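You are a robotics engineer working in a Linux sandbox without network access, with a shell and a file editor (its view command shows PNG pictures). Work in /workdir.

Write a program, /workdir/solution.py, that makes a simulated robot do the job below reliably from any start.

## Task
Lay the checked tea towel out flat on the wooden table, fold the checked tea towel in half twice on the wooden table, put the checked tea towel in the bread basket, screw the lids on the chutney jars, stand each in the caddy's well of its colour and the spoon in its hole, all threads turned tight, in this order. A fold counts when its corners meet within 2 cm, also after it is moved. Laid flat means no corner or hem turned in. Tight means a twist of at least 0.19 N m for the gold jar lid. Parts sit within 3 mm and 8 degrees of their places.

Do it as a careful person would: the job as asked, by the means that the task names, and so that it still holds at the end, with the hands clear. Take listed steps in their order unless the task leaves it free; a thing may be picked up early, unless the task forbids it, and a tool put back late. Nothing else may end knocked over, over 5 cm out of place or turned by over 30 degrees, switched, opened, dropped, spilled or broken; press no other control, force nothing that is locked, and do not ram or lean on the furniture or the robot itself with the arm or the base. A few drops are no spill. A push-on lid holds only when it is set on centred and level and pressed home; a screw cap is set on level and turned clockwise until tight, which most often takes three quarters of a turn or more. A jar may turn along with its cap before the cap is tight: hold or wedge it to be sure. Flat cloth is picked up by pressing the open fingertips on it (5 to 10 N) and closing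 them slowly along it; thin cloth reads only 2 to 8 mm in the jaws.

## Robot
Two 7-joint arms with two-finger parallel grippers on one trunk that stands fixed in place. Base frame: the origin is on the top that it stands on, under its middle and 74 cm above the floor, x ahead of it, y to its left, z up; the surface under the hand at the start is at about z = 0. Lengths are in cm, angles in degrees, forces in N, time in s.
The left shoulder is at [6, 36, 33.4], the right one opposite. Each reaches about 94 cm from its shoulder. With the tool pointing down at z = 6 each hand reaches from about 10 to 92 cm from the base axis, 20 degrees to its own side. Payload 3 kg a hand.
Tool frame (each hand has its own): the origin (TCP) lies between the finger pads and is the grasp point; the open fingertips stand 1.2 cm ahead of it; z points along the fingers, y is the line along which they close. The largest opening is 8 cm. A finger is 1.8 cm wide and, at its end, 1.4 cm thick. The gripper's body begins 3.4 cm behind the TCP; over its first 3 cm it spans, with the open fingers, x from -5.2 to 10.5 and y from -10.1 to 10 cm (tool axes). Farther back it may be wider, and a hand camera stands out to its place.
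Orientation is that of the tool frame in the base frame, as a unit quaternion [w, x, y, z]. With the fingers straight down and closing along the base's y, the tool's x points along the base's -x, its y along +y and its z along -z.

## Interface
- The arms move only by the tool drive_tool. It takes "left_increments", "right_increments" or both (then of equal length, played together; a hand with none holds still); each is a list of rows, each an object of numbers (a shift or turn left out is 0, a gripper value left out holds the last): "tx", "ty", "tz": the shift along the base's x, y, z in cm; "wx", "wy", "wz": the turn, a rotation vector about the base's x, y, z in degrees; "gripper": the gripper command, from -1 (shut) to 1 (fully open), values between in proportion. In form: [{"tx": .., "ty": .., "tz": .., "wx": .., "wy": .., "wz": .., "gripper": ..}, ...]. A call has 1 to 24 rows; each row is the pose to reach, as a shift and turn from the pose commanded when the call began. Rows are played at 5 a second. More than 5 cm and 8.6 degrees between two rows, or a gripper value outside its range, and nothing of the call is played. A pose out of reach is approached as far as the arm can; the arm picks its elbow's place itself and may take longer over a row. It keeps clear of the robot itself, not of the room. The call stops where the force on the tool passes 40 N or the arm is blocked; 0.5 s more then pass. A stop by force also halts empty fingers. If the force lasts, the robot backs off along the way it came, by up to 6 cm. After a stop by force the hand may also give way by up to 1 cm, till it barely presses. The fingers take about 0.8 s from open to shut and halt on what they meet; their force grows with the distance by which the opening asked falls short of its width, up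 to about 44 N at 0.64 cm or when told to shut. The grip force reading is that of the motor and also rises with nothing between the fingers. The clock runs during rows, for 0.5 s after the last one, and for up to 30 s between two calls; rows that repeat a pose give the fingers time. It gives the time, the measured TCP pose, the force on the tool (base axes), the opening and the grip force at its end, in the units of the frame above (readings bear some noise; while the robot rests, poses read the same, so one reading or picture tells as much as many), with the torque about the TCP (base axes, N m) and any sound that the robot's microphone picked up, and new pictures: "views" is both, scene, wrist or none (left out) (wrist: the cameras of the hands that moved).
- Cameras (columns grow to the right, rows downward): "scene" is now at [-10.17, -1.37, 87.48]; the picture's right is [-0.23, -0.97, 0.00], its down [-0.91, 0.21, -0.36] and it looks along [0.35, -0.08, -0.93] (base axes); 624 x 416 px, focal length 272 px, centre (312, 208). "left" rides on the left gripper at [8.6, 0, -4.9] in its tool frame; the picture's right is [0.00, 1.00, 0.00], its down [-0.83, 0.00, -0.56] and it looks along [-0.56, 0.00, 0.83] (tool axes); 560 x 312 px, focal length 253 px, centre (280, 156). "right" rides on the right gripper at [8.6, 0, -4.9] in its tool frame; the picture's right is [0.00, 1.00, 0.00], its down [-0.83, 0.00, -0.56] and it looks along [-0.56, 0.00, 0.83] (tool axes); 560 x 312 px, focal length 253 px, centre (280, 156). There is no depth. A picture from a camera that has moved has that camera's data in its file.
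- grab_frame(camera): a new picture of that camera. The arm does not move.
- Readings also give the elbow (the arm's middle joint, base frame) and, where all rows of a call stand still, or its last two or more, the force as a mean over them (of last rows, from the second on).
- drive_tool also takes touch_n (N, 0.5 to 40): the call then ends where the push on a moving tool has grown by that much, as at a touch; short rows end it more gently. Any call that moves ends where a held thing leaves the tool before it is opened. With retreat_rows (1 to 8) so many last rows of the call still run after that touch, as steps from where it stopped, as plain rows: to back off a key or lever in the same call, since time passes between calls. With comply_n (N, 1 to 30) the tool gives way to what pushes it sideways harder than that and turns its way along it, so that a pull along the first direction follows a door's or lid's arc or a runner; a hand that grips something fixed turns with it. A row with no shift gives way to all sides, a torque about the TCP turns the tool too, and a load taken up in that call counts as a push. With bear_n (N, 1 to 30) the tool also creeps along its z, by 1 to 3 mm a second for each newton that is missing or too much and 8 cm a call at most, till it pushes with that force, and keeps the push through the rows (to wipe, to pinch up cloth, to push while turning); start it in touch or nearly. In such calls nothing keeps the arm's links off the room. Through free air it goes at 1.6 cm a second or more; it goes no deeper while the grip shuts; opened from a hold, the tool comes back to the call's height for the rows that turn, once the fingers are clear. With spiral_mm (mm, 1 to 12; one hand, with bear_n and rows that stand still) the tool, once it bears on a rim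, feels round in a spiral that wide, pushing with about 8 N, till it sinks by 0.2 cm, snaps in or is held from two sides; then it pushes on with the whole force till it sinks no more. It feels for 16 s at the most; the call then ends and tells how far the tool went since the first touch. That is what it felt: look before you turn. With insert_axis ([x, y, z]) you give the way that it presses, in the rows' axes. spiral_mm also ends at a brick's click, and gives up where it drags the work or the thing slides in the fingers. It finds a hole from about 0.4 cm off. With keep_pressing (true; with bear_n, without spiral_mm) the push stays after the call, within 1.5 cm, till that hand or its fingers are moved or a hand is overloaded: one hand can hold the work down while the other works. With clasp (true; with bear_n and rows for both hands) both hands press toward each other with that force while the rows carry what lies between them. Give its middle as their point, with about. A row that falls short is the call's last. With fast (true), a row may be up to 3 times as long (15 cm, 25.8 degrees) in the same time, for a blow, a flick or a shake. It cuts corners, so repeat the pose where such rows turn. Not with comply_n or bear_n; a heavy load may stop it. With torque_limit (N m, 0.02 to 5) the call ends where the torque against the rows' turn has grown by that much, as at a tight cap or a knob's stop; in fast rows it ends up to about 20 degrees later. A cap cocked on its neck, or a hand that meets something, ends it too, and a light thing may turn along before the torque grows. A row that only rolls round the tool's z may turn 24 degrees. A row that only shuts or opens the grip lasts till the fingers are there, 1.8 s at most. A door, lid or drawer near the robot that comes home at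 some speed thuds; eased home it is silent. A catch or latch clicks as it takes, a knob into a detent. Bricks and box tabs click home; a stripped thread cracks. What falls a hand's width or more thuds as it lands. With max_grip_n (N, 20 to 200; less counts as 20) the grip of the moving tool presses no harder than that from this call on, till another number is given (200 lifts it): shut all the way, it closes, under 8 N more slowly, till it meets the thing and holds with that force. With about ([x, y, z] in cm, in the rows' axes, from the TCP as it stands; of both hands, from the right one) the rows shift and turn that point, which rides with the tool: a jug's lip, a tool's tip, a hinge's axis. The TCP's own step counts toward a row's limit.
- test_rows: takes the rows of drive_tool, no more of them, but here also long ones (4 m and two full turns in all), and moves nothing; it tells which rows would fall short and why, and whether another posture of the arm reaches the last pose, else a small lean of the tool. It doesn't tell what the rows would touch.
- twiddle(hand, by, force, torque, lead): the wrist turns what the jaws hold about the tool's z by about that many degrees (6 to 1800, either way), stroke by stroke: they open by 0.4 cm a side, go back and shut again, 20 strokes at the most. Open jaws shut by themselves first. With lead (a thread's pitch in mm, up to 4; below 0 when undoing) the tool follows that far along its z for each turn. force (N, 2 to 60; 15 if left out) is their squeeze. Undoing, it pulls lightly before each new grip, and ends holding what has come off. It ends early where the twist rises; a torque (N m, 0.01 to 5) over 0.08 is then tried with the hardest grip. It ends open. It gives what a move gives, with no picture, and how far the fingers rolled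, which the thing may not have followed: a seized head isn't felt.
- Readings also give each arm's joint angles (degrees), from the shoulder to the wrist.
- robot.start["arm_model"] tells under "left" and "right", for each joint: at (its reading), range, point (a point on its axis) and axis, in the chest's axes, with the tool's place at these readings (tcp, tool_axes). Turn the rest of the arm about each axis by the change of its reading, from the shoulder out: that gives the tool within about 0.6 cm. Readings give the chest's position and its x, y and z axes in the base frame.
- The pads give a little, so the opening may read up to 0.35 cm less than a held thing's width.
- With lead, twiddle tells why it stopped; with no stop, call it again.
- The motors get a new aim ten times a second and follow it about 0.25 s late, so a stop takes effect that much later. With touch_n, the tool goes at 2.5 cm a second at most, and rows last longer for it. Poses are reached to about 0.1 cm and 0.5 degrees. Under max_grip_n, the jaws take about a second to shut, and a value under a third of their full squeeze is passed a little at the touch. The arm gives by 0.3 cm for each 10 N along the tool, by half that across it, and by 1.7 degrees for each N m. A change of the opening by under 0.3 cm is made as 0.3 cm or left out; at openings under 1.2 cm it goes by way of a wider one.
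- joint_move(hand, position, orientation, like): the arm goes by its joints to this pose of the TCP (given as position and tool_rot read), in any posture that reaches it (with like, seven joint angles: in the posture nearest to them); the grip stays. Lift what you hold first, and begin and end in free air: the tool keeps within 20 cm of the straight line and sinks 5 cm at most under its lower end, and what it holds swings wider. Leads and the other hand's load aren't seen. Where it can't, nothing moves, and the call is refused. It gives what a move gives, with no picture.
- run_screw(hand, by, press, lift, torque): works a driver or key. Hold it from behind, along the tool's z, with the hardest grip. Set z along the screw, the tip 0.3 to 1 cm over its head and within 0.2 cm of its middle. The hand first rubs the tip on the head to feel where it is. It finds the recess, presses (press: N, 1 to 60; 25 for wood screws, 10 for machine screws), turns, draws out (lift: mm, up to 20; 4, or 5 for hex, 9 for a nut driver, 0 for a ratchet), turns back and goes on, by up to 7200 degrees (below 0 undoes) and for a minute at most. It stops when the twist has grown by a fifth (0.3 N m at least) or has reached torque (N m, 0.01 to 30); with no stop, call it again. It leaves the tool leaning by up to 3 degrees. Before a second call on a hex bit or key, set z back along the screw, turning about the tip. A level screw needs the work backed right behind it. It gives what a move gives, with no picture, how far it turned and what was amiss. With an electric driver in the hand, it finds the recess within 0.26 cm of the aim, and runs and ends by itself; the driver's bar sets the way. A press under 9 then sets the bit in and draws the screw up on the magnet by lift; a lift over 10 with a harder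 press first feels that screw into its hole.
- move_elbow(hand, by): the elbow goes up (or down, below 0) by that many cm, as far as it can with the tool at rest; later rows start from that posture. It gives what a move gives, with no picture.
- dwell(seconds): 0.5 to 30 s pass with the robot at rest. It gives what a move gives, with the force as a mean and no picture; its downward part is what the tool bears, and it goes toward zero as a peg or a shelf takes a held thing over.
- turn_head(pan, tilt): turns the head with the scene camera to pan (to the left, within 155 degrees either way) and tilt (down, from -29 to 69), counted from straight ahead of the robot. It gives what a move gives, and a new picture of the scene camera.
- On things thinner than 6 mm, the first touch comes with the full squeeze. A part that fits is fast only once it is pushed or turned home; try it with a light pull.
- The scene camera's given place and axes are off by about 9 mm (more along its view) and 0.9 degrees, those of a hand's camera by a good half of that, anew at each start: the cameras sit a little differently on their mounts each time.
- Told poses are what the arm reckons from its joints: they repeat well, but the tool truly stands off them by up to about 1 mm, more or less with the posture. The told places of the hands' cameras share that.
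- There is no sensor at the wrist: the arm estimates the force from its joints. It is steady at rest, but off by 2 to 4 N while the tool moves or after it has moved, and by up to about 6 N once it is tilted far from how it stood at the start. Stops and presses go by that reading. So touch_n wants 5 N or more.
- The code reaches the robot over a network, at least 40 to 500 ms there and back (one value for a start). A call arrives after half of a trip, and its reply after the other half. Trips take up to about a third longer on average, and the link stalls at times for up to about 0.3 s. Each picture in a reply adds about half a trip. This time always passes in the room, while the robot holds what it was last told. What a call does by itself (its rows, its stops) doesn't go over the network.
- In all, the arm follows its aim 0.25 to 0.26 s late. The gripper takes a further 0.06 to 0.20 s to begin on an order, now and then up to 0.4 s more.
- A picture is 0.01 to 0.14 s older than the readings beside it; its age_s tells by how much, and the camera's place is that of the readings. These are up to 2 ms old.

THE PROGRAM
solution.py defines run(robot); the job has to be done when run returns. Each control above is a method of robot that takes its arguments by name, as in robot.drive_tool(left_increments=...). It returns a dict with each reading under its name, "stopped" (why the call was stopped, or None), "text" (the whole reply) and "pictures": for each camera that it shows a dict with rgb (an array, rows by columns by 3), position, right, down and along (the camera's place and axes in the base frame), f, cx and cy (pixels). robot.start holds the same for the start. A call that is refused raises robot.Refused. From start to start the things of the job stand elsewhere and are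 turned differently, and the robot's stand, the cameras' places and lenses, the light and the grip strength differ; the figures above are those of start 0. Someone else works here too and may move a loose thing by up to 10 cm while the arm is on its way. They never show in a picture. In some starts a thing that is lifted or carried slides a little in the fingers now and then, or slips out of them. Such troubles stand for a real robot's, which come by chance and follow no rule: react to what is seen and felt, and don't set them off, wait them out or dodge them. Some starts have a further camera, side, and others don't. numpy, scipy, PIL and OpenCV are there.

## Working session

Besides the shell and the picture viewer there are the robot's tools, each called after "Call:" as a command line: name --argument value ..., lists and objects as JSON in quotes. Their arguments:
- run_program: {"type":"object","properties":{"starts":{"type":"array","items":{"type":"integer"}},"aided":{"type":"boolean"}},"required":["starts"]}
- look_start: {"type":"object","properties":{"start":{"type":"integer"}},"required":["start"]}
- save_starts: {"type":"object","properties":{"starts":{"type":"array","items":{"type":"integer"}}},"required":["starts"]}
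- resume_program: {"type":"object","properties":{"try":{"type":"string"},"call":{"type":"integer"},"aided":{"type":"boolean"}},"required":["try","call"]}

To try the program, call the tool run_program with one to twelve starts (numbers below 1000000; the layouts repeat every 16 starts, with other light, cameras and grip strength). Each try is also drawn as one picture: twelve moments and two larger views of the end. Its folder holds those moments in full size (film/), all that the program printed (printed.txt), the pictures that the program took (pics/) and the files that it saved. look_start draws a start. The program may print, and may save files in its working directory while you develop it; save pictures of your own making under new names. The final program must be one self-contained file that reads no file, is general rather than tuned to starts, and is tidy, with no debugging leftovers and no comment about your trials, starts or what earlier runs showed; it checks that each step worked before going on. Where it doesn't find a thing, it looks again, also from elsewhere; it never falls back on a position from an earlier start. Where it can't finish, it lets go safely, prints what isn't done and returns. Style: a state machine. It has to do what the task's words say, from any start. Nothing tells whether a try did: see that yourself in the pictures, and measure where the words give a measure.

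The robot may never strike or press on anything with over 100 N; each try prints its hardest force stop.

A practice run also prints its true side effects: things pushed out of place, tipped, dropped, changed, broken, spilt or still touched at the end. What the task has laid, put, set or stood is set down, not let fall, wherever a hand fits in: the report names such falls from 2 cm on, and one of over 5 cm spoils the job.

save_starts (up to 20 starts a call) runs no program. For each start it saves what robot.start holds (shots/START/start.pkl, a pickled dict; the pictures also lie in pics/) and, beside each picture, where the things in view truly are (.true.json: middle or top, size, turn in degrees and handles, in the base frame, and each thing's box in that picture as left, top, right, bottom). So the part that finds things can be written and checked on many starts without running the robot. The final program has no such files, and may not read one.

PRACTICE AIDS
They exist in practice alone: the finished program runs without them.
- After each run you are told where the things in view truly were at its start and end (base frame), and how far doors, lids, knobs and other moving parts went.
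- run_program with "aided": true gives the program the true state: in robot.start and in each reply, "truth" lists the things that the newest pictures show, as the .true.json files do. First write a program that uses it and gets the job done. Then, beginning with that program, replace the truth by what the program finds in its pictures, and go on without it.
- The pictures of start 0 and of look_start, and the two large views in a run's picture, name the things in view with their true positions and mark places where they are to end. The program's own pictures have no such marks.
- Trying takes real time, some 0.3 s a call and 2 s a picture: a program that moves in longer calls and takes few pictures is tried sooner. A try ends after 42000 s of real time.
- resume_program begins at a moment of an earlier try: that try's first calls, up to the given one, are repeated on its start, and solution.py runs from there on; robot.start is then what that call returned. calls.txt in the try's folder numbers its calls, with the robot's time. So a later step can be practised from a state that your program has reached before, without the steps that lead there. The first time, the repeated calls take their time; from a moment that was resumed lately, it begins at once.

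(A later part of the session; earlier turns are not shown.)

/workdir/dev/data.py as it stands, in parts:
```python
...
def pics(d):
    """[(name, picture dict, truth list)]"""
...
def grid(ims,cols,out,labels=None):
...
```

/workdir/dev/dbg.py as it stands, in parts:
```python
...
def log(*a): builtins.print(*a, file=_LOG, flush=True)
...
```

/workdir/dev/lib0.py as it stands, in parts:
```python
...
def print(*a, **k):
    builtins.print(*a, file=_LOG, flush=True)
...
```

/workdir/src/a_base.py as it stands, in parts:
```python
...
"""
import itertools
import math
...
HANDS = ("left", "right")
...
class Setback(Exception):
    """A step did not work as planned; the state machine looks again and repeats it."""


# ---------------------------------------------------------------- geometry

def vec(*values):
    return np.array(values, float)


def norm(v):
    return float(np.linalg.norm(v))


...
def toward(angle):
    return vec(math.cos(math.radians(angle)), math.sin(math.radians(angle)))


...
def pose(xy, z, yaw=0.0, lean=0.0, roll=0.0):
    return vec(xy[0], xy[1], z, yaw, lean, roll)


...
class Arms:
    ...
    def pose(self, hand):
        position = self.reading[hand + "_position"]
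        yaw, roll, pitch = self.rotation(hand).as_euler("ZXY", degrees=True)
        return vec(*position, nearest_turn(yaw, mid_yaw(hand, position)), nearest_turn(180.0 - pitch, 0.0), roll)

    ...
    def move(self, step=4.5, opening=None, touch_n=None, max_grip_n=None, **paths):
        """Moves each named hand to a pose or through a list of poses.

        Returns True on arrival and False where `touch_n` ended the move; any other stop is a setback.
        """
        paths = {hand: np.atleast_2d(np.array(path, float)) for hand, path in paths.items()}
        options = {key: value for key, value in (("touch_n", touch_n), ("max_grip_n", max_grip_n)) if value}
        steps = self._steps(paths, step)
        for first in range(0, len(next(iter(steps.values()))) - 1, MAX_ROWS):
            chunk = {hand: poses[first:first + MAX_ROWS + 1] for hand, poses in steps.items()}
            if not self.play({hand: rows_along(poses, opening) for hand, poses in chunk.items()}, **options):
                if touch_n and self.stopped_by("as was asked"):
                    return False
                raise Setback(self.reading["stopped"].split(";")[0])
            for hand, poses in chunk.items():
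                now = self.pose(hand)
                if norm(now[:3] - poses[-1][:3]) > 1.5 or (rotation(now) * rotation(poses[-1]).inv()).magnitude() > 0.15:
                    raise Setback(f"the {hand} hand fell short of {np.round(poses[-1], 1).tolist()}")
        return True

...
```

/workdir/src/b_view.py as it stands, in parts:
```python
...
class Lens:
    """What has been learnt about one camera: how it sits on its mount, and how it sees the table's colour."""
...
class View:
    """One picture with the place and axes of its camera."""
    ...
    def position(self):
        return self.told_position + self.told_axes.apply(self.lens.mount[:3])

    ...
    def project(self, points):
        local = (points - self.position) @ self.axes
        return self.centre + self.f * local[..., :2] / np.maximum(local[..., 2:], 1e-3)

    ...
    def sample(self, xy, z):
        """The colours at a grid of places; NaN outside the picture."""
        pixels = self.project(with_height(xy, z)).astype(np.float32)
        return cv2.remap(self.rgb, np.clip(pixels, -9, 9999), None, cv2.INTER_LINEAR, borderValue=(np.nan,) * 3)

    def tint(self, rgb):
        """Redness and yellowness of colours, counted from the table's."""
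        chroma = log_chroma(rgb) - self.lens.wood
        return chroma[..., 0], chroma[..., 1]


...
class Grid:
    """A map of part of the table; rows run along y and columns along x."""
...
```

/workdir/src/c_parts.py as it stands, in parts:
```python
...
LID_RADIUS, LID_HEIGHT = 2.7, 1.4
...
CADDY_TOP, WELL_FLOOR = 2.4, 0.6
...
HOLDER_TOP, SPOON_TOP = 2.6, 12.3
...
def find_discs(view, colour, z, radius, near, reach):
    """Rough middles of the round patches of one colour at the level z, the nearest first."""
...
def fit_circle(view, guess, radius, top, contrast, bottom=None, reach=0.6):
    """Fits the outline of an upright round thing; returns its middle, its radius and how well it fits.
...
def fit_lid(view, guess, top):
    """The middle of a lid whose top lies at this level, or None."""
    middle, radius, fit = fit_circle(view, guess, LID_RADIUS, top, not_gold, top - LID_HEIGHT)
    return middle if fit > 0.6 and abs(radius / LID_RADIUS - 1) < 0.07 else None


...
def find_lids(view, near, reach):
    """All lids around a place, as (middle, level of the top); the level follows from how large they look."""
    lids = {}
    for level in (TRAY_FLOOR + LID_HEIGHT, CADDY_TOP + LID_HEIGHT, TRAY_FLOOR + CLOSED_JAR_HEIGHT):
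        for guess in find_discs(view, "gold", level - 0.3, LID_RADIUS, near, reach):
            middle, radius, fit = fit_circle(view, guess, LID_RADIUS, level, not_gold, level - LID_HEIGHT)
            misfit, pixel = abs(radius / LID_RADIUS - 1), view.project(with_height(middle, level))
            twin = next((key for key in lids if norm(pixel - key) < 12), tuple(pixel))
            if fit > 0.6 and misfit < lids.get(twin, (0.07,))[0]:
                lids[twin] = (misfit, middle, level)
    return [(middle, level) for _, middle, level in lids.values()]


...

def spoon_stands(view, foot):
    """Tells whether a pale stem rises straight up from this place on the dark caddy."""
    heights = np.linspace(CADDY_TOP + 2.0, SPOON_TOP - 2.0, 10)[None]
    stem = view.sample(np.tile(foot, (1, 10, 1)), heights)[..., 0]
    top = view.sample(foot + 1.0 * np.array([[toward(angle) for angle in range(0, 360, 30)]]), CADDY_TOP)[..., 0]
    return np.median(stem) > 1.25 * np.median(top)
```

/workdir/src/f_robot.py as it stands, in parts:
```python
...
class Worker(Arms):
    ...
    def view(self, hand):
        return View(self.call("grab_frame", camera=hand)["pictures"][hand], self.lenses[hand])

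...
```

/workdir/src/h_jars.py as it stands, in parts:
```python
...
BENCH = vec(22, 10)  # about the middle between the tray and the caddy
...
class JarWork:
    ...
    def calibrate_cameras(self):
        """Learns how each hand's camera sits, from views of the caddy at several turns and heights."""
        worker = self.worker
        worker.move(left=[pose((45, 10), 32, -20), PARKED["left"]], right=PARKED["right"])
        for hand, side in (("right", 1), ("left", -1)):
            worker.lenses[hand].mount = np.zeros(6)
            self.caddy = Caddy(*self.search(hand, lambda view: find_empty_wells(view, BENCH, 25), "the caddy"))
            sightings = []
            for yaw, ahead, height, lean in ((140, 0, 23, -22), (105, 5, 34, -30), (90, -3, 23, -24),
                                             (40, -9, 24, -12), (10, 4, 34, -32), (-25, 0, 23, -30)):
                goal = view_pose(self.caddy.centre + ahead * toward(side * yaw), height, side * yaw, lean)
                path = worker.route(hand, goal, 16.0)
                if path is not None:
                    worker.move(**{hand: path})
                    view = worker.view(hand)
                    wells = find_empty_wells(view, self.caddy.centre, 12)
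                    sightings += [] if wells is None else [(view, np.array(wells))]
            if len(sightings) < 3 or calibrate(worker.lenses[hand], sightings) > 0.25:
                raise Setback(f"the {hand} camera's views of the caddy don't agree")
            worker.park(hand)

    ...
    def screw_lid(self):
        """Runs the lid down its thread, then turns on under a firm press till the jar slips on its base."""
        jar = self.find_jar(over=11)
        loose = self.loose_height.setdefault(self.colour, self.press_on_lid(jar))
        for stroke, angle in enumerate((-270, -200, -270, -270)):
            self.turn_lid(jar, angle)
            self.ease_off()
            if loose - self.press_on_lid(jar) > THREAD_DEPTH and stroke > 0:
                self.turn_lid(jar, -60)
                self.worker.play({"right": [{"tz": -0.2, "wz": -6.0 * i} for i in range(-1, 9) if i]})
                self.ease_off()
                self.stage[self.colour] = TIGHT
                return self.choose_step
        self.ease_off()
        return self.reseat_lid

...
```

Call:
run_program --starts '[5,7,13,14,4,10]' --aided true

```text
start 5: the program ran to its end; ended at 374 s after 293 calls; force stops 1, the hardest at 69 N; side effects: none; picture: runs/052_start5/film.png
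truly, at the start (base frame, cm): checked tea towel middle [22.6, -24.2, 1.8], its own corners [[19.6, -16.6, 0.1], [14.1, -22.2, 2.0], [29.0, -35.4, 0.3], [36.9, -20.6, 0.1]], 31% lying open; wooden table top [36.9, -26.2, 0.0], turned -90.0 degrees; wooden caddy middle [19.7, 2.0, 1.2], turned -118.0 degrees; cilantro chutney jar middle [31.1, 17.5, 3.0], turned -90.0 degrees; tomato chutney jar middle [23.3, 17.5, 3.0], turned -90.0 degrees; chutney spoon middle [19.4, 14.3, 6.3], turned -90.0 degrees; gold jar lid middle [15.5, 17.5, 1.1], turned -90.0 degrees; gold jar lid middle [7.7, 17.5, 1.1], turned -90.0 degrees; leaflet middle [63.0, -19.5, 13.3], turned -85.0 degrees; bread basket middle [17.9, -57.8, 2.0], turned -83.0 degrees
truly, at the end (base frame, cm): checked tea towel middle [22.6, -24.2, 1.8], its own corners [[19.6, -16.6, 0.1], [14.1, -22.2, 2.0], [29.0, -35.4, 0.3], [36.9, -20.6, 0.1]], 31% lying open; wooden table top [36.9, -26.2, 0.0], turned -90.0 degrees; wooden caddy middle [19.7, 2.0, 1.2], turned -118.0 degrees; cilantro chutney jar middle [16.5, 3.7, 3.2], turned 46.0 degrees; tomato chutney jar middle [23.0, 0.3, 3.2], turned 58.0 degrees; chutney spoon middle [17.9, -0.3, 6.5], turned -114.0 degrees; gold jar lid middle [16.5, 3.7, 5.5], turned -3.0 degrees; gold jar lid middle [23.0, 0.3, 5.5], turned 41.0 degrees; narrow dish middle [19.4, 17.7, 1.3], turned -90.0 degrees; leaflet middle [63.0, -19.5, 13.3], turned -85.0 degrees; bread basket middle [17.9, -57.8, 2.0], turned -83.0 degrees

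start 7: the program ran to its end; ended at 371 s after 269 calls; force stops 0; side effects: none; picture: runs/052_start7/film.png
truly, at the start (base frame, cm): checked tea towel middle [22.6, -24.2, 1.8], its own corners [[19.6, -16.6, 0.1], [14.1, -22.2, 2.0], [29.0, -35.4, 0.3], [36.9, -20.6, 0.1]], 31% lying open; wooden table top [36.9, -26.2, 0.0], turned -90.0 degrees; bread basket top [18.5, -58.3, 0.5], turned -86.0 degrees; wooden caddy middle [18.1, 4.0, 1.2], turned -104.0 degrees; cilantro chutney jar middle [30.9, 20.2, 3.0], turned -84.0 degrees; tomato chutney jar middle [23.2, 19.4, 3.0], turned -84.0 degrees; chutney spoon middle [19.6, 15.8, 6.3], turned -84.0 degrees; gold jar lid middle [15.4, 18.5, 1.1], turned -84.0 degrees; gold jar lid middle [7.7, 17.6, 1.1], turned -84.0 degrees; leaflet middle [64.2, -19.4, 13.3], turned -94.0 degrees; bread basket middle [18.5, -58.3, 2.0], turned -86.0 degrees
truly, at the end (base frame, cm): checked tea towel middle [22.6, -24.2, 1.8], its own corners [[19.6, -16.6, 0.1], [14.1, -22.2, 2.0], [29.0, -35.4, 0.3], [36.9, -20.6, 0.1]], 31% lying open; wooden table top [36.9, -26.2, 0.0], turned -90.0 degrees; bread basket top [18.5, -58.3, 0.5], turned -86.0 degrees; wooden caddy middle [18.3, 4.0, 1.2], turned -104.0 degrees; cilantro chutney jar middle [14.8, 4.9, 3.2], turned 53.0 degrees; tomato chutney jar middle [21.9, 3.1, 3.2], turned 53.0 degrees; chutney spoon middle [17.7, 1.1, 6.5], turned -99.0 degrees; gold jar lid middle [14.8, 4.9, 5.5], turned 2.0 degrees; gold jar lid middle [21.9, 3.1, 5.5], turned 35.0 degrees; narrow dish middle [19.3, 19.1, 1.3], turned -83.0 degrees; leaflet middle [64.2, -19.4, 13.3], turned -94.0 degrees; bread basket middle [18.5, -58.3, 2.0], turned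 -86.0 degrees

start 13: the program ran to its end; ended at 423 s after 273 calls; force stops 0; side effects: chutney spoon is still touched; picture: runs/052_start13/film.png
truly, at the start (base frame, cm): checked tea towel middle [22.6, -24.2, 1.8], its own corners [[19.6, -16.6, 0.1], [14.1, -22.2, 2.0], [29.0, -35.4, 0.3], [36.9, -20.6, 0.1]], 31% lying open; wooden table top [36.9, -26.2, 0.0], turned -90.0 degrees; bread basket top [20.9, -58.8, 0.5], turned -92.0 degrees; wooden caddy middle [21.2, 2.3, 1.2], turned -99.0 degrees; cilantro chutney jar middle [30.9, 23.8, 3.0], turned -78.0 degrees; tomato chutney jar middle [23.3, 22.2, 3.0], turned -78.0 degrees; chutney spoon middle [20.2, 18.2, 6.3], turned -78.0 degrees; gold jar lid middle [15.7, 20.6, 1.1], turned -78.0 degrees; gold jar lid middle [8.0, 18.9, 1.1], turned -78.0 degrees; leaflet middle [62.4, -24.8, 13.3], turned -96.0 degrees; bread basket middle [20.9, -58.8, 2.0], turned -92.0 degrees
truly, at the end (base frame, cm): checked tea towel middle [22.6, -24.2, 1.8], its own corners [[19.6, -16.6, 0.1], [14.1, -22.2, 2.0], [29.0, -35.4, 0.3], [36.9, -20.6, 0.1]], 31% lying open; wooden table top [36.9, -26.2, 0.0], turned -90.0 degrees; bread basket top [20.9, -58.8, 0.5], turned -92.0 degrees; wooden caddy middle [21.3, 2.2, 1.2], turned -99.0 degrees; cilantro chutney jar middle [17.6, 2.7, 3.2], turned 121.0 degrees; tomato chutney jar middle [24.9, 1.6, 3.2], turned 120.0 degrees; chutney spoon middle [19.6, -4.1, 14.3], turned -93.0 degrees; gold jar lid middle [17.6, 2.7, 5.5], turned 61.0 degrees; gold jar lid middle [24.9, 1.6, 5.5], turned 102.0 degrees; narrow dish middle [19.5, 21.6, 1.3], turned -78.0 degrees; leaflet middle [62.4, -24.8, 13.3], turned -96.0 degrees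; bread basket middle [20.9, -58.8, 2.0], turned -92.0 degrees

start 14: the program ran to its end; ended at 467 s after 305 calls; force stops 1, the hardest at 56 N; side effects: none; picture: runs/052_start14/film.png
truly, at the start (base frame, cm): checked tea towel middle [22.6, -24.2, 1.8], its own corners [[19.6, -16.6, 0.1], [14.1, -22.2, 2.0], [29.0, -35.4, 0.3], [36.9, -20.6, 0.1]], 31% lying open; wooden table top [36.9, -26.2, 0.0], turned -90.0 degrees; wooden caddy middle [21.1, 2.8, 1.2], turned -120.0 degrees; cilantro chutney jar middle [31.3, 21.0, 3.0], turned -84.0 degrees; tomato chutney jar middle [23.6, 20.3, 3.0], turned -84.0 degrees; chutney spoon middle [20.0, 16.7, 6.3], turned -84.0 degrees; gold jar lid middle [15.8, 19.5, 1.1], turned -84.0 degrees; gold jar lid middle [8.0, 18.7, 1.1], turned -84.0 degrees; leaflet middle [65.0, -21.6, 13.3], turned -87.0 degrees; bread basket middle [19.6, -56.9, 2.0], turned -84.0 degrees
truly, at the end (base frame, cm): checked tea towel middle [22.6, -24.2, 1.8], its own corners [[19.6, -16.6, 0.1], [14.1, -22.2, 2.0], [29.0, -35.4, 0.3], [36.9, -20.6, 0.1]], 31% lying open; wooden table top [36.9, -26.2, 0.0], turned -90.0 degrees; wooden caddy middle [21.2, 2.7, 1.2], turned -120.0 degrees; cilantro chutney jar middle [17.9, 4.5, 3.2], turned 53.0 degrees; tomato chutney jar middle [24.4, 0.8, 3.2], turned 64.0 degrees; chutney spoon middle [19.6, 0.1, 6.5], turned -114.0 degrees; gold jar lid middle [17.9, 4.5, 5.5], turned 4.0 degrees; gold jar lid middle [24.4, 0.8, 5.5], turned 46.0 degrees; narrow dish middle [19.7, 20.1, 1.3], turned -84.0 degrees; leaflet middle [65.0, -21.6, 13.3], turned -87.0 degrees; bread basket middle [19.6, -56.9, 2.0], turned -84.0 degrees

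start 4: the program ran to its end; ended at 422 s after 261 calls; force stops 0; side effects: none; picture: runs/052_start4/film.png
truly, at the start (base frame, cm): checked tea towel middle [22.6, -24.2, 1.8], its own corners [[19.6, -16.6, 0.1], [14.1, -22.2, 2.0], [29.0, -35.4, 0.3], [36.9, -20.6, 0.1]], 31% lying open; wooden table top [36.9, -26.2, 0.0], turned -90.0 degrees; bread basket top [20.5, -56.4, 0.5], turned -84.0 degrees; wooden caddy middle [23.6, 2.9, 1.2], turned -89.0 degrees; cilantro chutney jar middle [30.8, 17.1, 3.0], turned -97.0 degrees; tomato chutney jar middle [23.0, 18.1, 3.0], turned -97.0 degrees; chutney spoon middle [18.8, 15.4, 6.3], turned -97.0 degrees; gold jar lid middle [15.3, 19.1, 1.1], turned -97.0 degrees; gold jar lid middle [7.6, 20.1, 1.1], turned -97.0 degrees; leaflet middle [64.7, -18.5, 13.3], turned -90.0 degrees; bread basket middle [20.5, -56.4, 2.0], turned -84.0 degrees
truly, at the end (base frame, cm): checked tea towel middle [22.6, -24.2, 1.8], its own corners [[19.6, -16.6, 0.1], [14.1, -22.2, 2.0], [29.0, -35.4, 0.3], [36.9, -20.6, 0.1]], 31% lying open; wooden table top [36.9, -26.2, 0.0], turned -90.0 degrees; bread basket top [20.5, -56.4, 0.5], turned -84.0 degrees; wooden caddy middle [23.6, 2.9, 1.2], turned -89.0 degrees; cilantro chutney jar middle [20.0, 2.8, 3.2], turned 37.0 degrees; tomato chutney jar middle [27.3, 2.9, 3.2], turned 39.0 degrees; chutney spoon middle [23.7, 0.1, 6.5], turned -81.0 degrees; gold jar lid middle [20.0, 2.8, 5.5], turned -1.0 degrees; gold jar lid middle [27.3, 2.9, 5.5], turned 20.0 degrees; narrow dish middle [19.2, 18.8, 1.3], turned -97.0 degrees; leaflet middle [64.7, -18.5, 13.3], turned -90.0 degrees; bread basket middle [20.5, -56.4, 2.0], turned -84.0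 degrees

start 10: the program ran to its end; ended at 323 s after 243 calls; force stops 0; side effects: none; picture: runs/052_start10/film.png
truly, at the start (base frame, cm): checked tea towel middle [22.6, -24.2, 1.8], its own corners [[19.6, -16.6, 0.1], [14.1, -22.2, 2.0], [29.0, -35.4, 0.3], [36.9, -20.6, 0.1]], 31% lying open; wooden table top [36.9, -26.2, 0.0], turned -90.0 degrees; wooden caddy middle [24.1, 3.7, 1.2], turned -100.0 degrees; cilantro chutney jar middle [31.3, 16.7, 3.0], turned -95.0 degrees; tomato chutney jar middle [23.5, 17.3, 3.0], turned -95.0 degrees; chutney spoon middle [19.3, 14.5, 6.3], turned -95.0 degrees; gold jar lid middle [15.7, 18.0, 1.1], turned -95.0 degrees; gold jar lid middle [8.0, 18.6, 1.1], turned -95.0 degrees; leaflet middle [66.2, -22.7, 13.3], turned -88.0 degrees; bread basket middle [21.6, -58.2, 2.0], turned -94.0 degrees
truly, at the end (base frame, cm): checked tea towel middle [22.6, -24.2, 1.8], its own corners [[19.6, -16.6, 0.1], [14.1, -22.2, 2.0], [29.0, -35.4, 0.3], [36.9, -20.6, 0.1]], 31% lying open; wooden table top [36.9, -26.2, 0.0], turned -90.0 degrees; wooden caddy middle [24.2, 3.7, 1.2], turned -100.0 degrees; cilantro chutney jar middle [20.6, 4.3, 3.2], turned 41.0 degrees; tomato chutney jar middle [27.9, 3.0, 3.2], turned 42.0 degrees; chutney spoon middle [23.7, 0.8, 6.5], turned -93.0 degrees; gold jar lid middle [20.6, 4.3, 5.5], turned 3.0 degrees; gold jar lid middle [27.9, 3.0, 5.5], turned 24.0 degrees; narrow dish middle [19.6, 17.9, 1.3], turned -95.0 degrees; leaflet middle [66.2, -22.7, 13.3], turned -88.0 degrees; bread basket middle [21.6, -58.2, 2.0], turned -94.0 degrees
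```

```bash
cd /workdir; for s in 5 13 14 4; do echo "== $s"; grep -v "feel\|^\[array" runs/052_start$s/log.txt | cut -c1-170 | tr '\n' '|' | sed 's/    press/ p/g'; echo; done
```

```text
== 5
cal green 0.0 |take_spoon green 48.9 |cap_jar green 74.5 [-0.02  0.01]|screw_lid green 100.7 [-0.02  0.01]| p 7.52| p 7.29| p 7.21|cap_jar red 165.5 [-0.02  0.01]|screw_lid red 190.8 [-0.02  0.01]| p 7.50|  STOP 211.1 stopped in row 18 (right hand): the force on the tool passed its limit at 69 N (the readings are from after the stop); the commanded pose is| p 7.29| p 7.24|stand_jar red 258.6 [-0.02  0.01]|stand_jar green 290.9 [-0.02  0.01]|stand_spoon green 317.3 [-0.02  0.01]|check_result green 338.4 |SETBACK check_result the spoon does not stand in its hole|take_spoon green 343.7 |SETBACK take_spoon the spoon is no longer where it was|take_spoon green 350.5 |SETBACK take_spoon the spoon is no longer where it was|take_spoon green 358.4 |SETBACK take_spoon the spoon is no longer where it was|take_spoon green 366.2 |SETBACK take_spoon the spoon is no longer where it was|end ['standing the spoon in its hole'] 374.1 492|
== 13
cal green 0.0 |take_spoon green 60.8 |cap_jar green 89.4 [ 0.32 -0.04]|screw_lid green 120.9 [ 0.32 -0.04]| p 7.49| p 7.26| p 7.19|cap_jar red 191.1 [ 0.32 -0.04]|screw_lid red 224.4 [ 0.32 -0.04]| p 7.50| p 7.28| p 7.21|stand_jar red 294.5 [ 0.32 -0.04]|stand_jar green 331.9 [ 0.32 -0.04]|stand_spoon green 364.2 [ 0.32 -0.04]|SETBACK stand_spoon the caddy is not to be seen|stand_spoon green 378.8 [ 0.32 -0.04]|SETBACK stand_spoon the caddy is not to be seen|stand_spoon green 389.8 [ 0.32 -0.04]|SETBACK stand_spoon the caddy is not to be seen|stand_spoon green 400.7 [ 0.32 -0.04]|SETBACK stand_spoon the caddy is not to be seen|stand_spoon green 411.7 [ 0.32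 -0.04]|SETBACK stand_spoon the caddy is not to be seen|end ['standing the spoon in its hole'] 422.5 559|
== 14
cal green 0.0 |take_spoon green 62.3 |cap_jar green 92.8 [ 0.08 -0.  ]|screw_lid green 124.0 [ 0.08 -0.  ]| p 7.50| p 7.29| p 7.25|cap_jar red 198.8 [ 0.08 -0.  ]|SETBACK cap_jar the right hand fell short of [27.9, 24.8, 13.2, 45.0, -22.0, 0.0]|cap_jar red 244.0 [ 0.08 -0.  ]|screw_lid red 277.5 [ 0.08 -0.  ]| p 7.54|  STOP 300.5 stopped in row 18 (right hand): the force on the tool passed its limit at 56 N (the readings are from after the stop); the commanded pose is| p 7.29| p 7.22|stand_jar red 356.6 [ 0.08 -0.  ]|stand_jar green 401.1 [ 0.08 -0.  ]|stand_spoon green 433.8 [ 0.08 -0.  ]|check_result green 459.5 |end [] 466.2 597|
== 4
cal green 0.0 |take_spoon green 62.5 |cap_jar green 93.9 [0.13 0.03]|screw_lid green 124.7 [0.13 0.03]| p 7.55| p 7.34| p 7.28|cap_jar red 204.7 [0.13 0.03]|screw_lid red 236.9 [0.13 0.03]| p 7.56| p 7.34| p 7.28|stand_jar red 310.2 [0.13 0.03]|stand_jar green 356.1 [0.13 0.03]|stand_spoon green 390.0 [0.13 0.03]|check_result green 415.6 |end [] 421.5 534|
```

```bash
cd /workdir; cat dev/data.py dev/env.py; grep -n "" runs/052_start5/calls.txt | awk -F'[ ,]' '1' | sed -n '1,3p;168,180p' | cut -c1-260; ls runs/052_start13/pics | grep png | tail -12; ls runs/052_start5/pics | grep png | tail -14
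```

```text
import json,pickle,glob,os,re,numpy as np,cv2
def pics(d):
    """[(name, picture dict, truth list)]"""
    times={int(l.split()[0]):float(l.split()[1]) for l in open(d+'/calls.txt') if l[0].isdigit()}
    T=pickle.load(open(d+'/truth.pkl','rb')) if os.path.exists(d+'/truth.pkl') else None
    out=[]
    for f in sorted(glob.glob(d+'/pics/*.png')):
        n=os.path.basename(f)[:-4]; k=int(n.split('_')[0])
        if k==0: continue
        j=json.load(open(f[:-4]+'.json')); j['rgb']=cv2.imread(f)[...,::-1].copy()
        out.append([n,j,None,k])
    if T:
        G=[t[1] for t in T if t[0] is None]
        if len(G)==len(out)-1 and len(out)>10: G.insert(10,G[9])
        for o,g in zip(out,G): o[2]=g
    return [o[:3] for o in out]
def grid(ims,cols,out,labels=None):
    h=max(i.shape[0] for i in ims); w=max(i.shape[1] for i in ims); R=(len(ims)+cols-1)//cols
    M=np.zeros((R*h,cols*w,3),np.uint8)
    for k,i in enumerate(ims):
        if i.ndim==2: i=np.dstack([i]*3)
        i=np.ascontiguousarray(np.clip(i,0,255).astype(np.uint8)[...,::-1])
        if labels: cv2.putText(i,str(labels[k]),(2,11),0,.4,(255,255,0))
        M[k//cols*h:k//cols*h+i.shape[0],k%cols*w:k%cols*w+i.shape[1]]=i
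    cv2.imwrite(out,M)
import sys,glob; sys.path.insert(0,'/workdir/dev')
from data import pics,grid
for _f in sorted(glob.glob('/workdir/src/[a-y]_*.py')): exec(compile(open(_f).read(),_f,'exec'))
np.set_printoptions(precision=2,suppress=True,linewidth=200)
def tt(T,name): return [t for t in T if name in t['name'] and 'centre' in t]
1:1 3.2 s drive_tool
2:2 3.3 s test_rows
3:3 6.7 s drive_tool
168:168 236.8 s drive_tool
169:169 238.8 s drive_tool
170:170 240.6 s drive_tool
171:171 242.0 s drive_tool
172:172 243.0 s drive_tool
173:173 245.5 s drive_tool
174:174 246.7 s drive_tool
175:175 246.8 s test_rows
176:176 246.8 s test_rows
177:177 246.9 s test_rows
178:178 247.0 s test_rows
179:179 252.4 s drive_tool
180:180 253.4 s drive_tool
249_right.png
263_right.png
272_left.png
275_left.png
281_left.png
285_left.png
291_left.png
294_left.png
301_left.png
304_left.png
310_left.png
313_left.png
290_left.png
293_left.png
296_left.png
299_left.png
302_left.png
305_left.png
308_left.png
312_left.png
315_left.png
318_left.png
321_left.png
324_left.png
327_left.png
330_left.png
```

```bash
cd /workdir; cat dev/mont.py; python3 dev/mont.py /tmp/m.png 2 1 runs/052_start13/pics/272_left.png runs/052_start13/pics/275_left.png runs/052_start5/pics/290_left.png runs/052_start5/pics/293_left.png; ls runs/052_start5/pics | grep png | tail -19 | head -6; grep "21[01]\.[0-9] s" runs/052_start5/calls.txt
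```

```text
import sys, cv2, numpy as np
# usage: mont.py out cols scale files...
out, cols, sc = sys.argv[1], int(sys.argv[2]), float(sys.argv[3])
ims=[]
for f in sys.argv[4:]:
    im=cv2.imread(f); im=cv2.resize(im,None,fx=sc,fy=sc,interpolation=cv2.INTER_CUBIC if sc>1 else cv2.INTER_AREA)
    cv2.putText(im,'/'.join(f.split('/')[-3::2])[-34:],(3,12),0,0.4,(255,255,0),1); ims.append(im)
H=max(i.shape[0] for i in ims); W=max(i.shape[1] for i in ims)
ims=[cv2.copyMakeBorder(i,0,H-i.shape[0],0,W-i.shape[1],0) for i in ims]
while len(ims)%cols: ims.append(np.zeros_like(ims[0]))
cv2.imwrite(out,np.vstack([np.hstack(ims[i:i+cols]) for i in range(0,len(ims),cols)]))
252_right.png
255_right.png
269_right.png
278_left.png
281_left.png
290_left.png
156 211.1 s drive_tool
```

View /tmp/m.png

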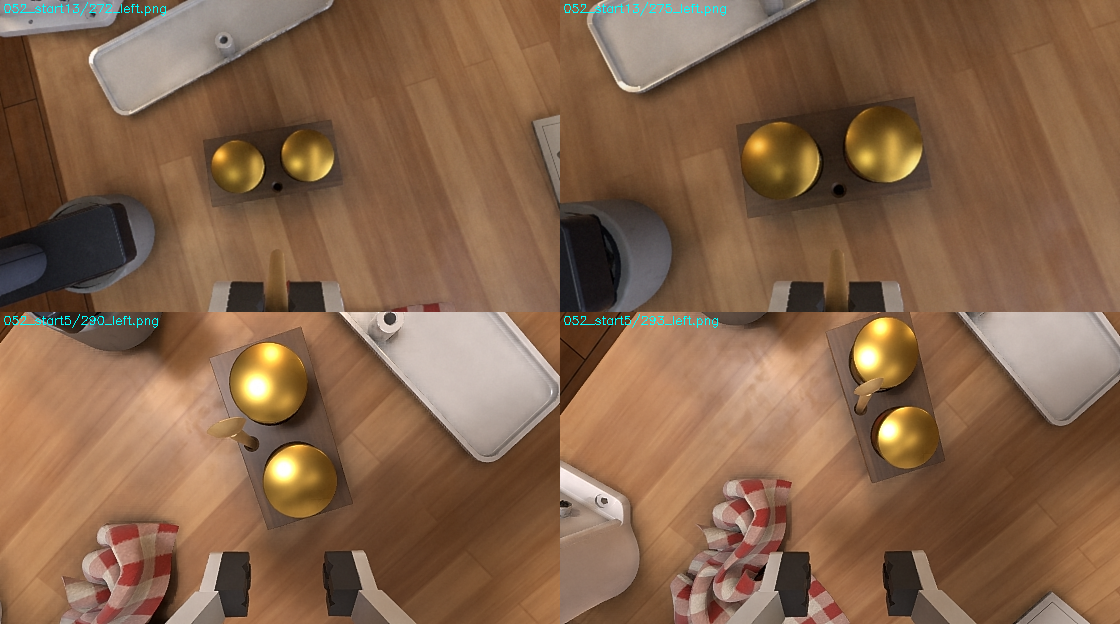

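```bash
cd /workdir; cat > dev/v3.py <<'E'
exec(open('/workdir/dev/env.py').read())
def lenses(d,P):
    l=[x for x in open(d+'/log.txt') if x.startswith('[array')][0]; M=eval(l,{'array':np.array})
    L={h:Lens() for h in HANDS}
    for h,m in zip(HANDS,M):
        L[h].mount=m; View(next(p for n,p,t in P if h in n),L[h])
    return L
if __name__=='__main__':
    d='runs/052_start13'; P=pics(d); L=lenses(d,P); print(L['left'].wood,L['left'].mount)
    for n,p,t in P:
        if n in('272_left','275_left'):
            v=View(p,L['left']); print(n,find_lids(v,BENCH,30))
            for lv in (6.0,):
                for g in find_discs(v,'gold',lv-.3,LID_RADIUS,BENCH,30): print(g,fit_circle(v,g,LID_RADIUS,lv,not_gold,lv-LID_HEIGHT))
            for c in ((17.6,2.7),(24.9,1.6)):
                g=Grid(vec(*c)-2,vec(*c)+2,.5); r,y=v.tint(v.sample(g.xy,6.2)); print(np.percentile(r,[5,50,95]),np.percentile(y,[5,25,50,95]))
E
python3 dev/v3.py
```

```text
[0.32 0.33] [-0.05 -0.59  1.27 -0.03  0.51  0.12]
272_left [(array([24.79,  1.5 ]), 6.0)]
[17.5  2.8] (array([17.55,  2.66]), np.float64(2.9011657906451487), 1.0)
[24.7  1.6] (array([24.79,  1.5 ]), np.float64(2.848201007532659), 0.875)
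[-0.11 -0.04  0.04] [0.41 0.5  0.54 0.68]
[-0.12 -0.06  0.05] [0.37 0.45 0.5  0.66]
275_left []
[17.5  2.8] (array([17.53,  2.65]), np.float64(2.890106808727215), 0.9861111111111112)
[24.85  1.75] (array([24.9 ,  1.45]), np.float64(2.889468066581133), 1.0)
[-0.08 -0.02  0.06] [0.43 0.52 0.57 0.69]
[-0.13 -0.05  0.05] [0.38 0.44 0.51 0.65]
```

```bash
cd /workdir; cat > /tmp/a.py <<'E'
exec(open('/workdir/dev/v3.py').read().split("if __name__")[0])
import collections
def lin(rgb): return (rgb[...,2]-0.55*rgb[...,1])
def sq(rgb): return (rgb[...,2]-0.55*rgb[...,1])/np.sqrt(rgb[...,1]+8)
for s in (5,7,13,14,4,10):
    d=f'runs/052_start{s}'; P=pics(d); L=lenses(d,P); R=collections.defaultdict(list)
    for n,p,t in P[8::2]:
        if not t: continue
        v=View(p,L[n.split('_')[1]])
        for l in tt(t,'gold'):
            c=np.array(l['centre']); top=c[2]+.7
            px=v.project(np.r_[c[:2],top])
            if not(50<px[0]<510 and 40<px[1]<215) or top>6.5: continue
            for k,f in (('rat',not_gold),('sq',sq)):
                m,r,q=fit_circle(v,c[:2],2.7,top,f,top-1.4)
                if q>.6: R[k,'tray' if top<3 else 'jar' if c[1]>12 else 'well'].append((r,norm(m-c[:2])))
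    print(s,' | '.join(f"{k[0]} {k[1]} {np.min(x,0)[0]:.2f}-{np.max(x,0)[0]:.2f} e{np.max(x,0)[1]:.2f}" for k,x in sorted(R.items())))
E
python3 /tmp/a.py
```

```text
5 rat jar 2.60-2.74 e0.23 | rat tray 2.61-2.70 e0.19 | rat well 2.71-2.84 e0.16 | sq jar 2.64-2.75 e0.22 | sq tray 2.65-2.71 e0.19 | sq well 2.69-2.84 e0.28
7 rat jar 2.65-2.77 e0.24 | rat tray 2.63-2.69 e0.31 | rat well 2.79-2.86 e0.22 | sq jar 2.66-2.78 e0.22 | sq tray 2.65-2.70 e0.31 | sq well 2.79-2.87 e0.22
13 rat jar 2.63-2.76 e0.19 | rat tray 2.67-2.70 e0.35 | rat well 2.82-2.89 e0.32 | sq jar 2.63-2.76 e0.17 | sq tray 2.69-2.71 e0.33 | sq well 2.79-2.89 e0.33
14 rat jar 2.59-2.72 e0.21 | rat tray 2.54-2.68 e0.28 | rat well 2.66-2.91 e0.34 | sq jar 2.63-2.73 e0.21 | sq tray 2.58-2.70 e0.30 | sq well 2.67-2.81 e0.33
4 rat jar 2.60-2.74 e0.24 | rat tray 2.64-2.69 e0.35 | rat well 2.79-2.85 e0.13 | sq jar 2.63-2.75 e0.23 | sq tray 2.66-2.71 e0.35 | sq well 2.79-2.86 e0.12
10 rat jar 2.61-2.76 e0.29 | rat tray 2.65-2.69 e0.30 | rat well 2.81-2.85 e0.25 | sq jar 2.64-2.77 e0.29 | sq tray 2.68-2.71 e0.30 | sq well 2.80-2.86 e0.26
```

```bash
cd /workdir; python3 - <<'E'
p='src/c_parts.py'; s=open(p).read()
s=s.replace("abs(radius / LID_RADIUS - 1) < 0.07 else None","-0.07 < radius / LID_RADIUS - 1 < 0.12 else None")
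s=s.replace("lids.get(twin, (0.07,))[0]","lids.get(twin, (0.12,))[0]")
a=s.index("def spoon_stands")
s=s[:a]+'''def spoon_stands(view, foot):
    """Tells whether a tan stem rises straight up from this place on the darker, greyer caddy."""
    heights = np.linspace(CADDY_TOP + 1.0, SPOON_TOP - 3.0, 10)[None]
    stem = np.median(view.sample(np.tile(foot, (1, 10, 1)), heights)[0], axis=0)
    top = np.median(view.sample(foot + np.array([[toward(angle) for angle in range(0, 360, 30)]]), CADDY_TOP)[0], axis=0)
    return stem[0] > 1.25 * top[0] or (stem[0] > 0.8 * top[0] and view.tint(stem)[1] - view.tint(top)[1] > 0.1)
'''
open(p,'w').write(s)
p='src/h_jars.py'; s=open(p).read()
s=s.replace("(-270, -200, -270, -270)","(-235, -235, -235, -235)")
open(p,'w').write(s)
p='src/a_base.py'; s=open(p).read()
s=s.replace('''repeats it."""

''','''repeats it."""


class OutOfReach(Setback):
    """A hand did not get to a pose."""

''',1)
s=s.replace('raise Setback(f"the {hand} hand fell short','raise OutOfReach(f"the {hand} hand fell short')
open(p,'w').write(s)
p='src/f_robot.py'; s=open(p).read()
s=s.replace('''            if path is not None:
                self.move(**{hand: path}, **options)
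                return goal
        raise Setback(f"the {hand} hand cannot''','''            if path is not None:
                with contextlib.suppress(OutOfReach):
                    self.move(**{hand: path}, **options)
                    return goal
        raise OutOfReach(f"the {hand} hand cannot''')
open(p,'w').write(s)
s=open('src/a_base.py').read().replace("import itertools","import contextlib\nimport itertools"); open('src/a_base.py','w').write(s)
E
cat > /tmp/a.py <<'E'
exec(open('/workdir/dev/v3.py').read().split("if __name__")[0])
for s in (5,7,13,14,4,10):
    d=f'runs/052_start{s}'; P=pics(d); L=lenses(d,P); o=[]
    for n,p,t in P[-16:]:
        if not t or not tt(t,'caddy'): continue
        v=View(p,L[n.split('_')[1]]); c=tt(t,'caddy')[0]; h=np.array(c['centre'][:2])+2.92*toward(c['yaw'])
        if norm(v.position[:2]-h)>2.6: continue
        sp=tt(t,'spoon'); there=bool(sp) and norm(np.array(sp[0]['centre'])-np.r_[h,6.5])<.6
        o.append((n[:3],int(there),int(spoon_stands(v,h))))
    print(s,o)
E
python3 /tmp/a.py; ls runs/014_start*/pics/*.png | head -30; ls -d runs/014*
```

```text
5 [('278', 0, 0), ('281', 0, 0), ('290', 1, 1), ('293', 1, 1)]
7 [('290', 0, 0), ('293', 0, 0), ('305', 1, 1)]
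13 [('272', 0, 0), ('275', 0, 0), ('281', 0, 0), ('285', 0, 0), ('291', 0, 0), ('294', 0, 0), ('301', 0, 0), ('304', 0, 0), ('310', 0, 0), ('313', 0, 0)]
14 [('331', 0, 0), ('334', 0, 0), ('346', 1, 1)]
4 [('285', 0, 0), ('289', 0, 0), ('300', 1, 1)]
10 [('262', 0, 0), ('265', 0, 0), ('277', 1, 1)]
runs/014_start0/pics/000_left.png
runs/014_start0/pics/000_right.png
runs/014_start0/pics/000_scene.png
runs/014_start0/pics/001_scene.png
runs/014_start0/pics/003_scene.png
runs/014_start0/pics/013_right.png
runs/014_start0/pics/015_scene.png
runs/014_start0/pics/023_scene.png
runs/014_start0/pics/025_right.png
runs/014_start0/pics/027_scene.png
runs/014_start0/pics/035_scene.png
runs/014_start0/pics/036_scene.png
runs/014_start0/pics/038_left.png
runs/014_start0/pics/038_right.png
runs/014_start0/pics/038_scene.png
runs/014_start1/pics/000_left.png
runs/014_start1/pics/000_right.png
runs/014_start1/pics/000_scene.png
runs/014_start1/pics/001_scene.png
runs/014_start1/pics/003_scene.png
runs/014_start1/pics/015_right.png
runs/014_start1/pics/016_scene.png
runs/014_start1/pics/024_scene.png
runs/014_start1/pics/031_scene.png
runs/014_start1/pics/038_scene.png
runs/014_start1/pics/040_right.png
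runs/014_start1/pics/041_scene.png
runs/014_start1/pics/049_scene.png
runs/014_start1/pics/050_scene.png
runs/014_start1/pics/052_left.png
runs/014_start0
runs/014_start1
runs/014_start3
runs/014_start4
runs/014_start7
runs/014_start9
```

```bash
cd /workdir; ls runs/014_start*/pics/*right.png runs/014_start*/pics/*left.png | grep -v 000_ | tr '\n' ' '; python3 dev/mont.py /tmp/m.png 3 0.75 runs/014_start0/pics/013_right.png runs/014_start0/pics/025_right.png runs/014_start0/pics/038_left.png runs/014_start1/pics/015_right.png runs/014_start1/pics/040_right.png runs/014_start1/pics/052_left.png $(ls runs/033_start9/pics/*left.png | tail -1) $(ls runs/021_start9/pics/*left.png | tail -2)
```

```text
runs/014_start0/pics/013_right.png runs/014_start0/pics/025_right.png runs/014_start0/pics/038_left.png runs/014_start0/pics/038_right.png runs/014_start1/pics/015_right.png runs/014_start1/pics/040_right.png runs/014_start1/pics/052_left.png runs/014_start1/pics/052_right.png runs/014_start3/pics/013_right.png runs/014_start3/pics/032_right.png runs/014_start4/pics/015_right.png runs/014_start4/pics/026_right.png runs/014_start7/pics/021_right.png runs/014_start7/pics/033_right.png runs/014_start9/pics/014_right.png runs/014_start9/pics/025_right.png runs/014_start9/pics/037_left.png runs/014_start9/pics/037_right.png 
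```

View /tmp/m.png

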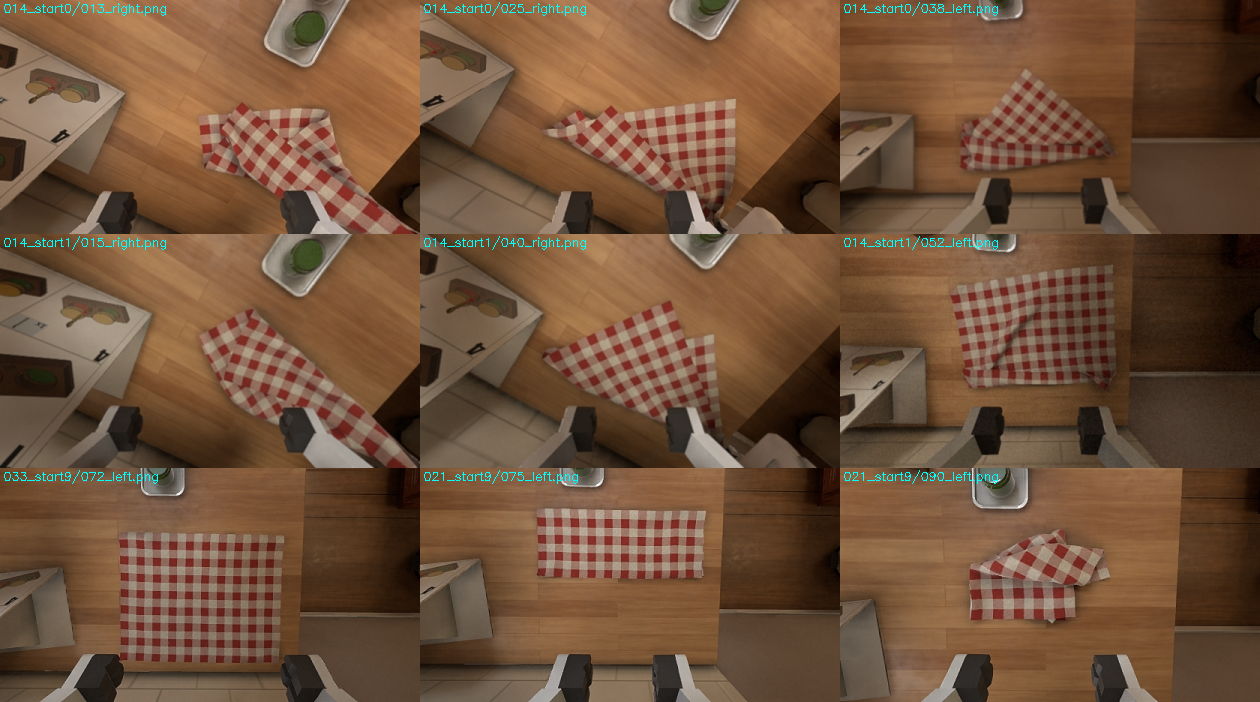

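```bash
cd /workdir; cat > /tmp/a.py <<'E'
exec(open('/workdir/dev/env.py').read())
import json
def load(f):
    j=json.load(open(f[:-4]+'.json')); j['rgb']=cv2.imread(f)[...,::-1].copy(); return j
F=['runs/014_start0/pics/025_right.png','runs/014_start1/pics/052_left.png','runs/014_start3/pics/032_right.png','runs/014_start4/pics/026_right.png','runs/052_start5/pics/293_left.png','runs/052_start5/pics/290_left.png']
ims=[]
for f in F:
    p=load(f); v=View(p,Lens()); r,y=v.tint(cv2.GaussianBlur(v.rgb,(0,0),.8)); print(v.lens.wood)
    ims+=[cv2.resize(x,None,fx=.75,fy=.75,interpolation=cv2.INTER_AREA) for x in (v.rgb,128+r*300,128+y*400)]
grid(ims,3,'/tmp/m.png')
E
python3 /tmp/a.py
```

```text
[0.35 0.4 ]
[0.32 0.31]
[0.31 0.31]
[0.32 0.32]
[0.32 0.32]
[0.32 0.32]
```

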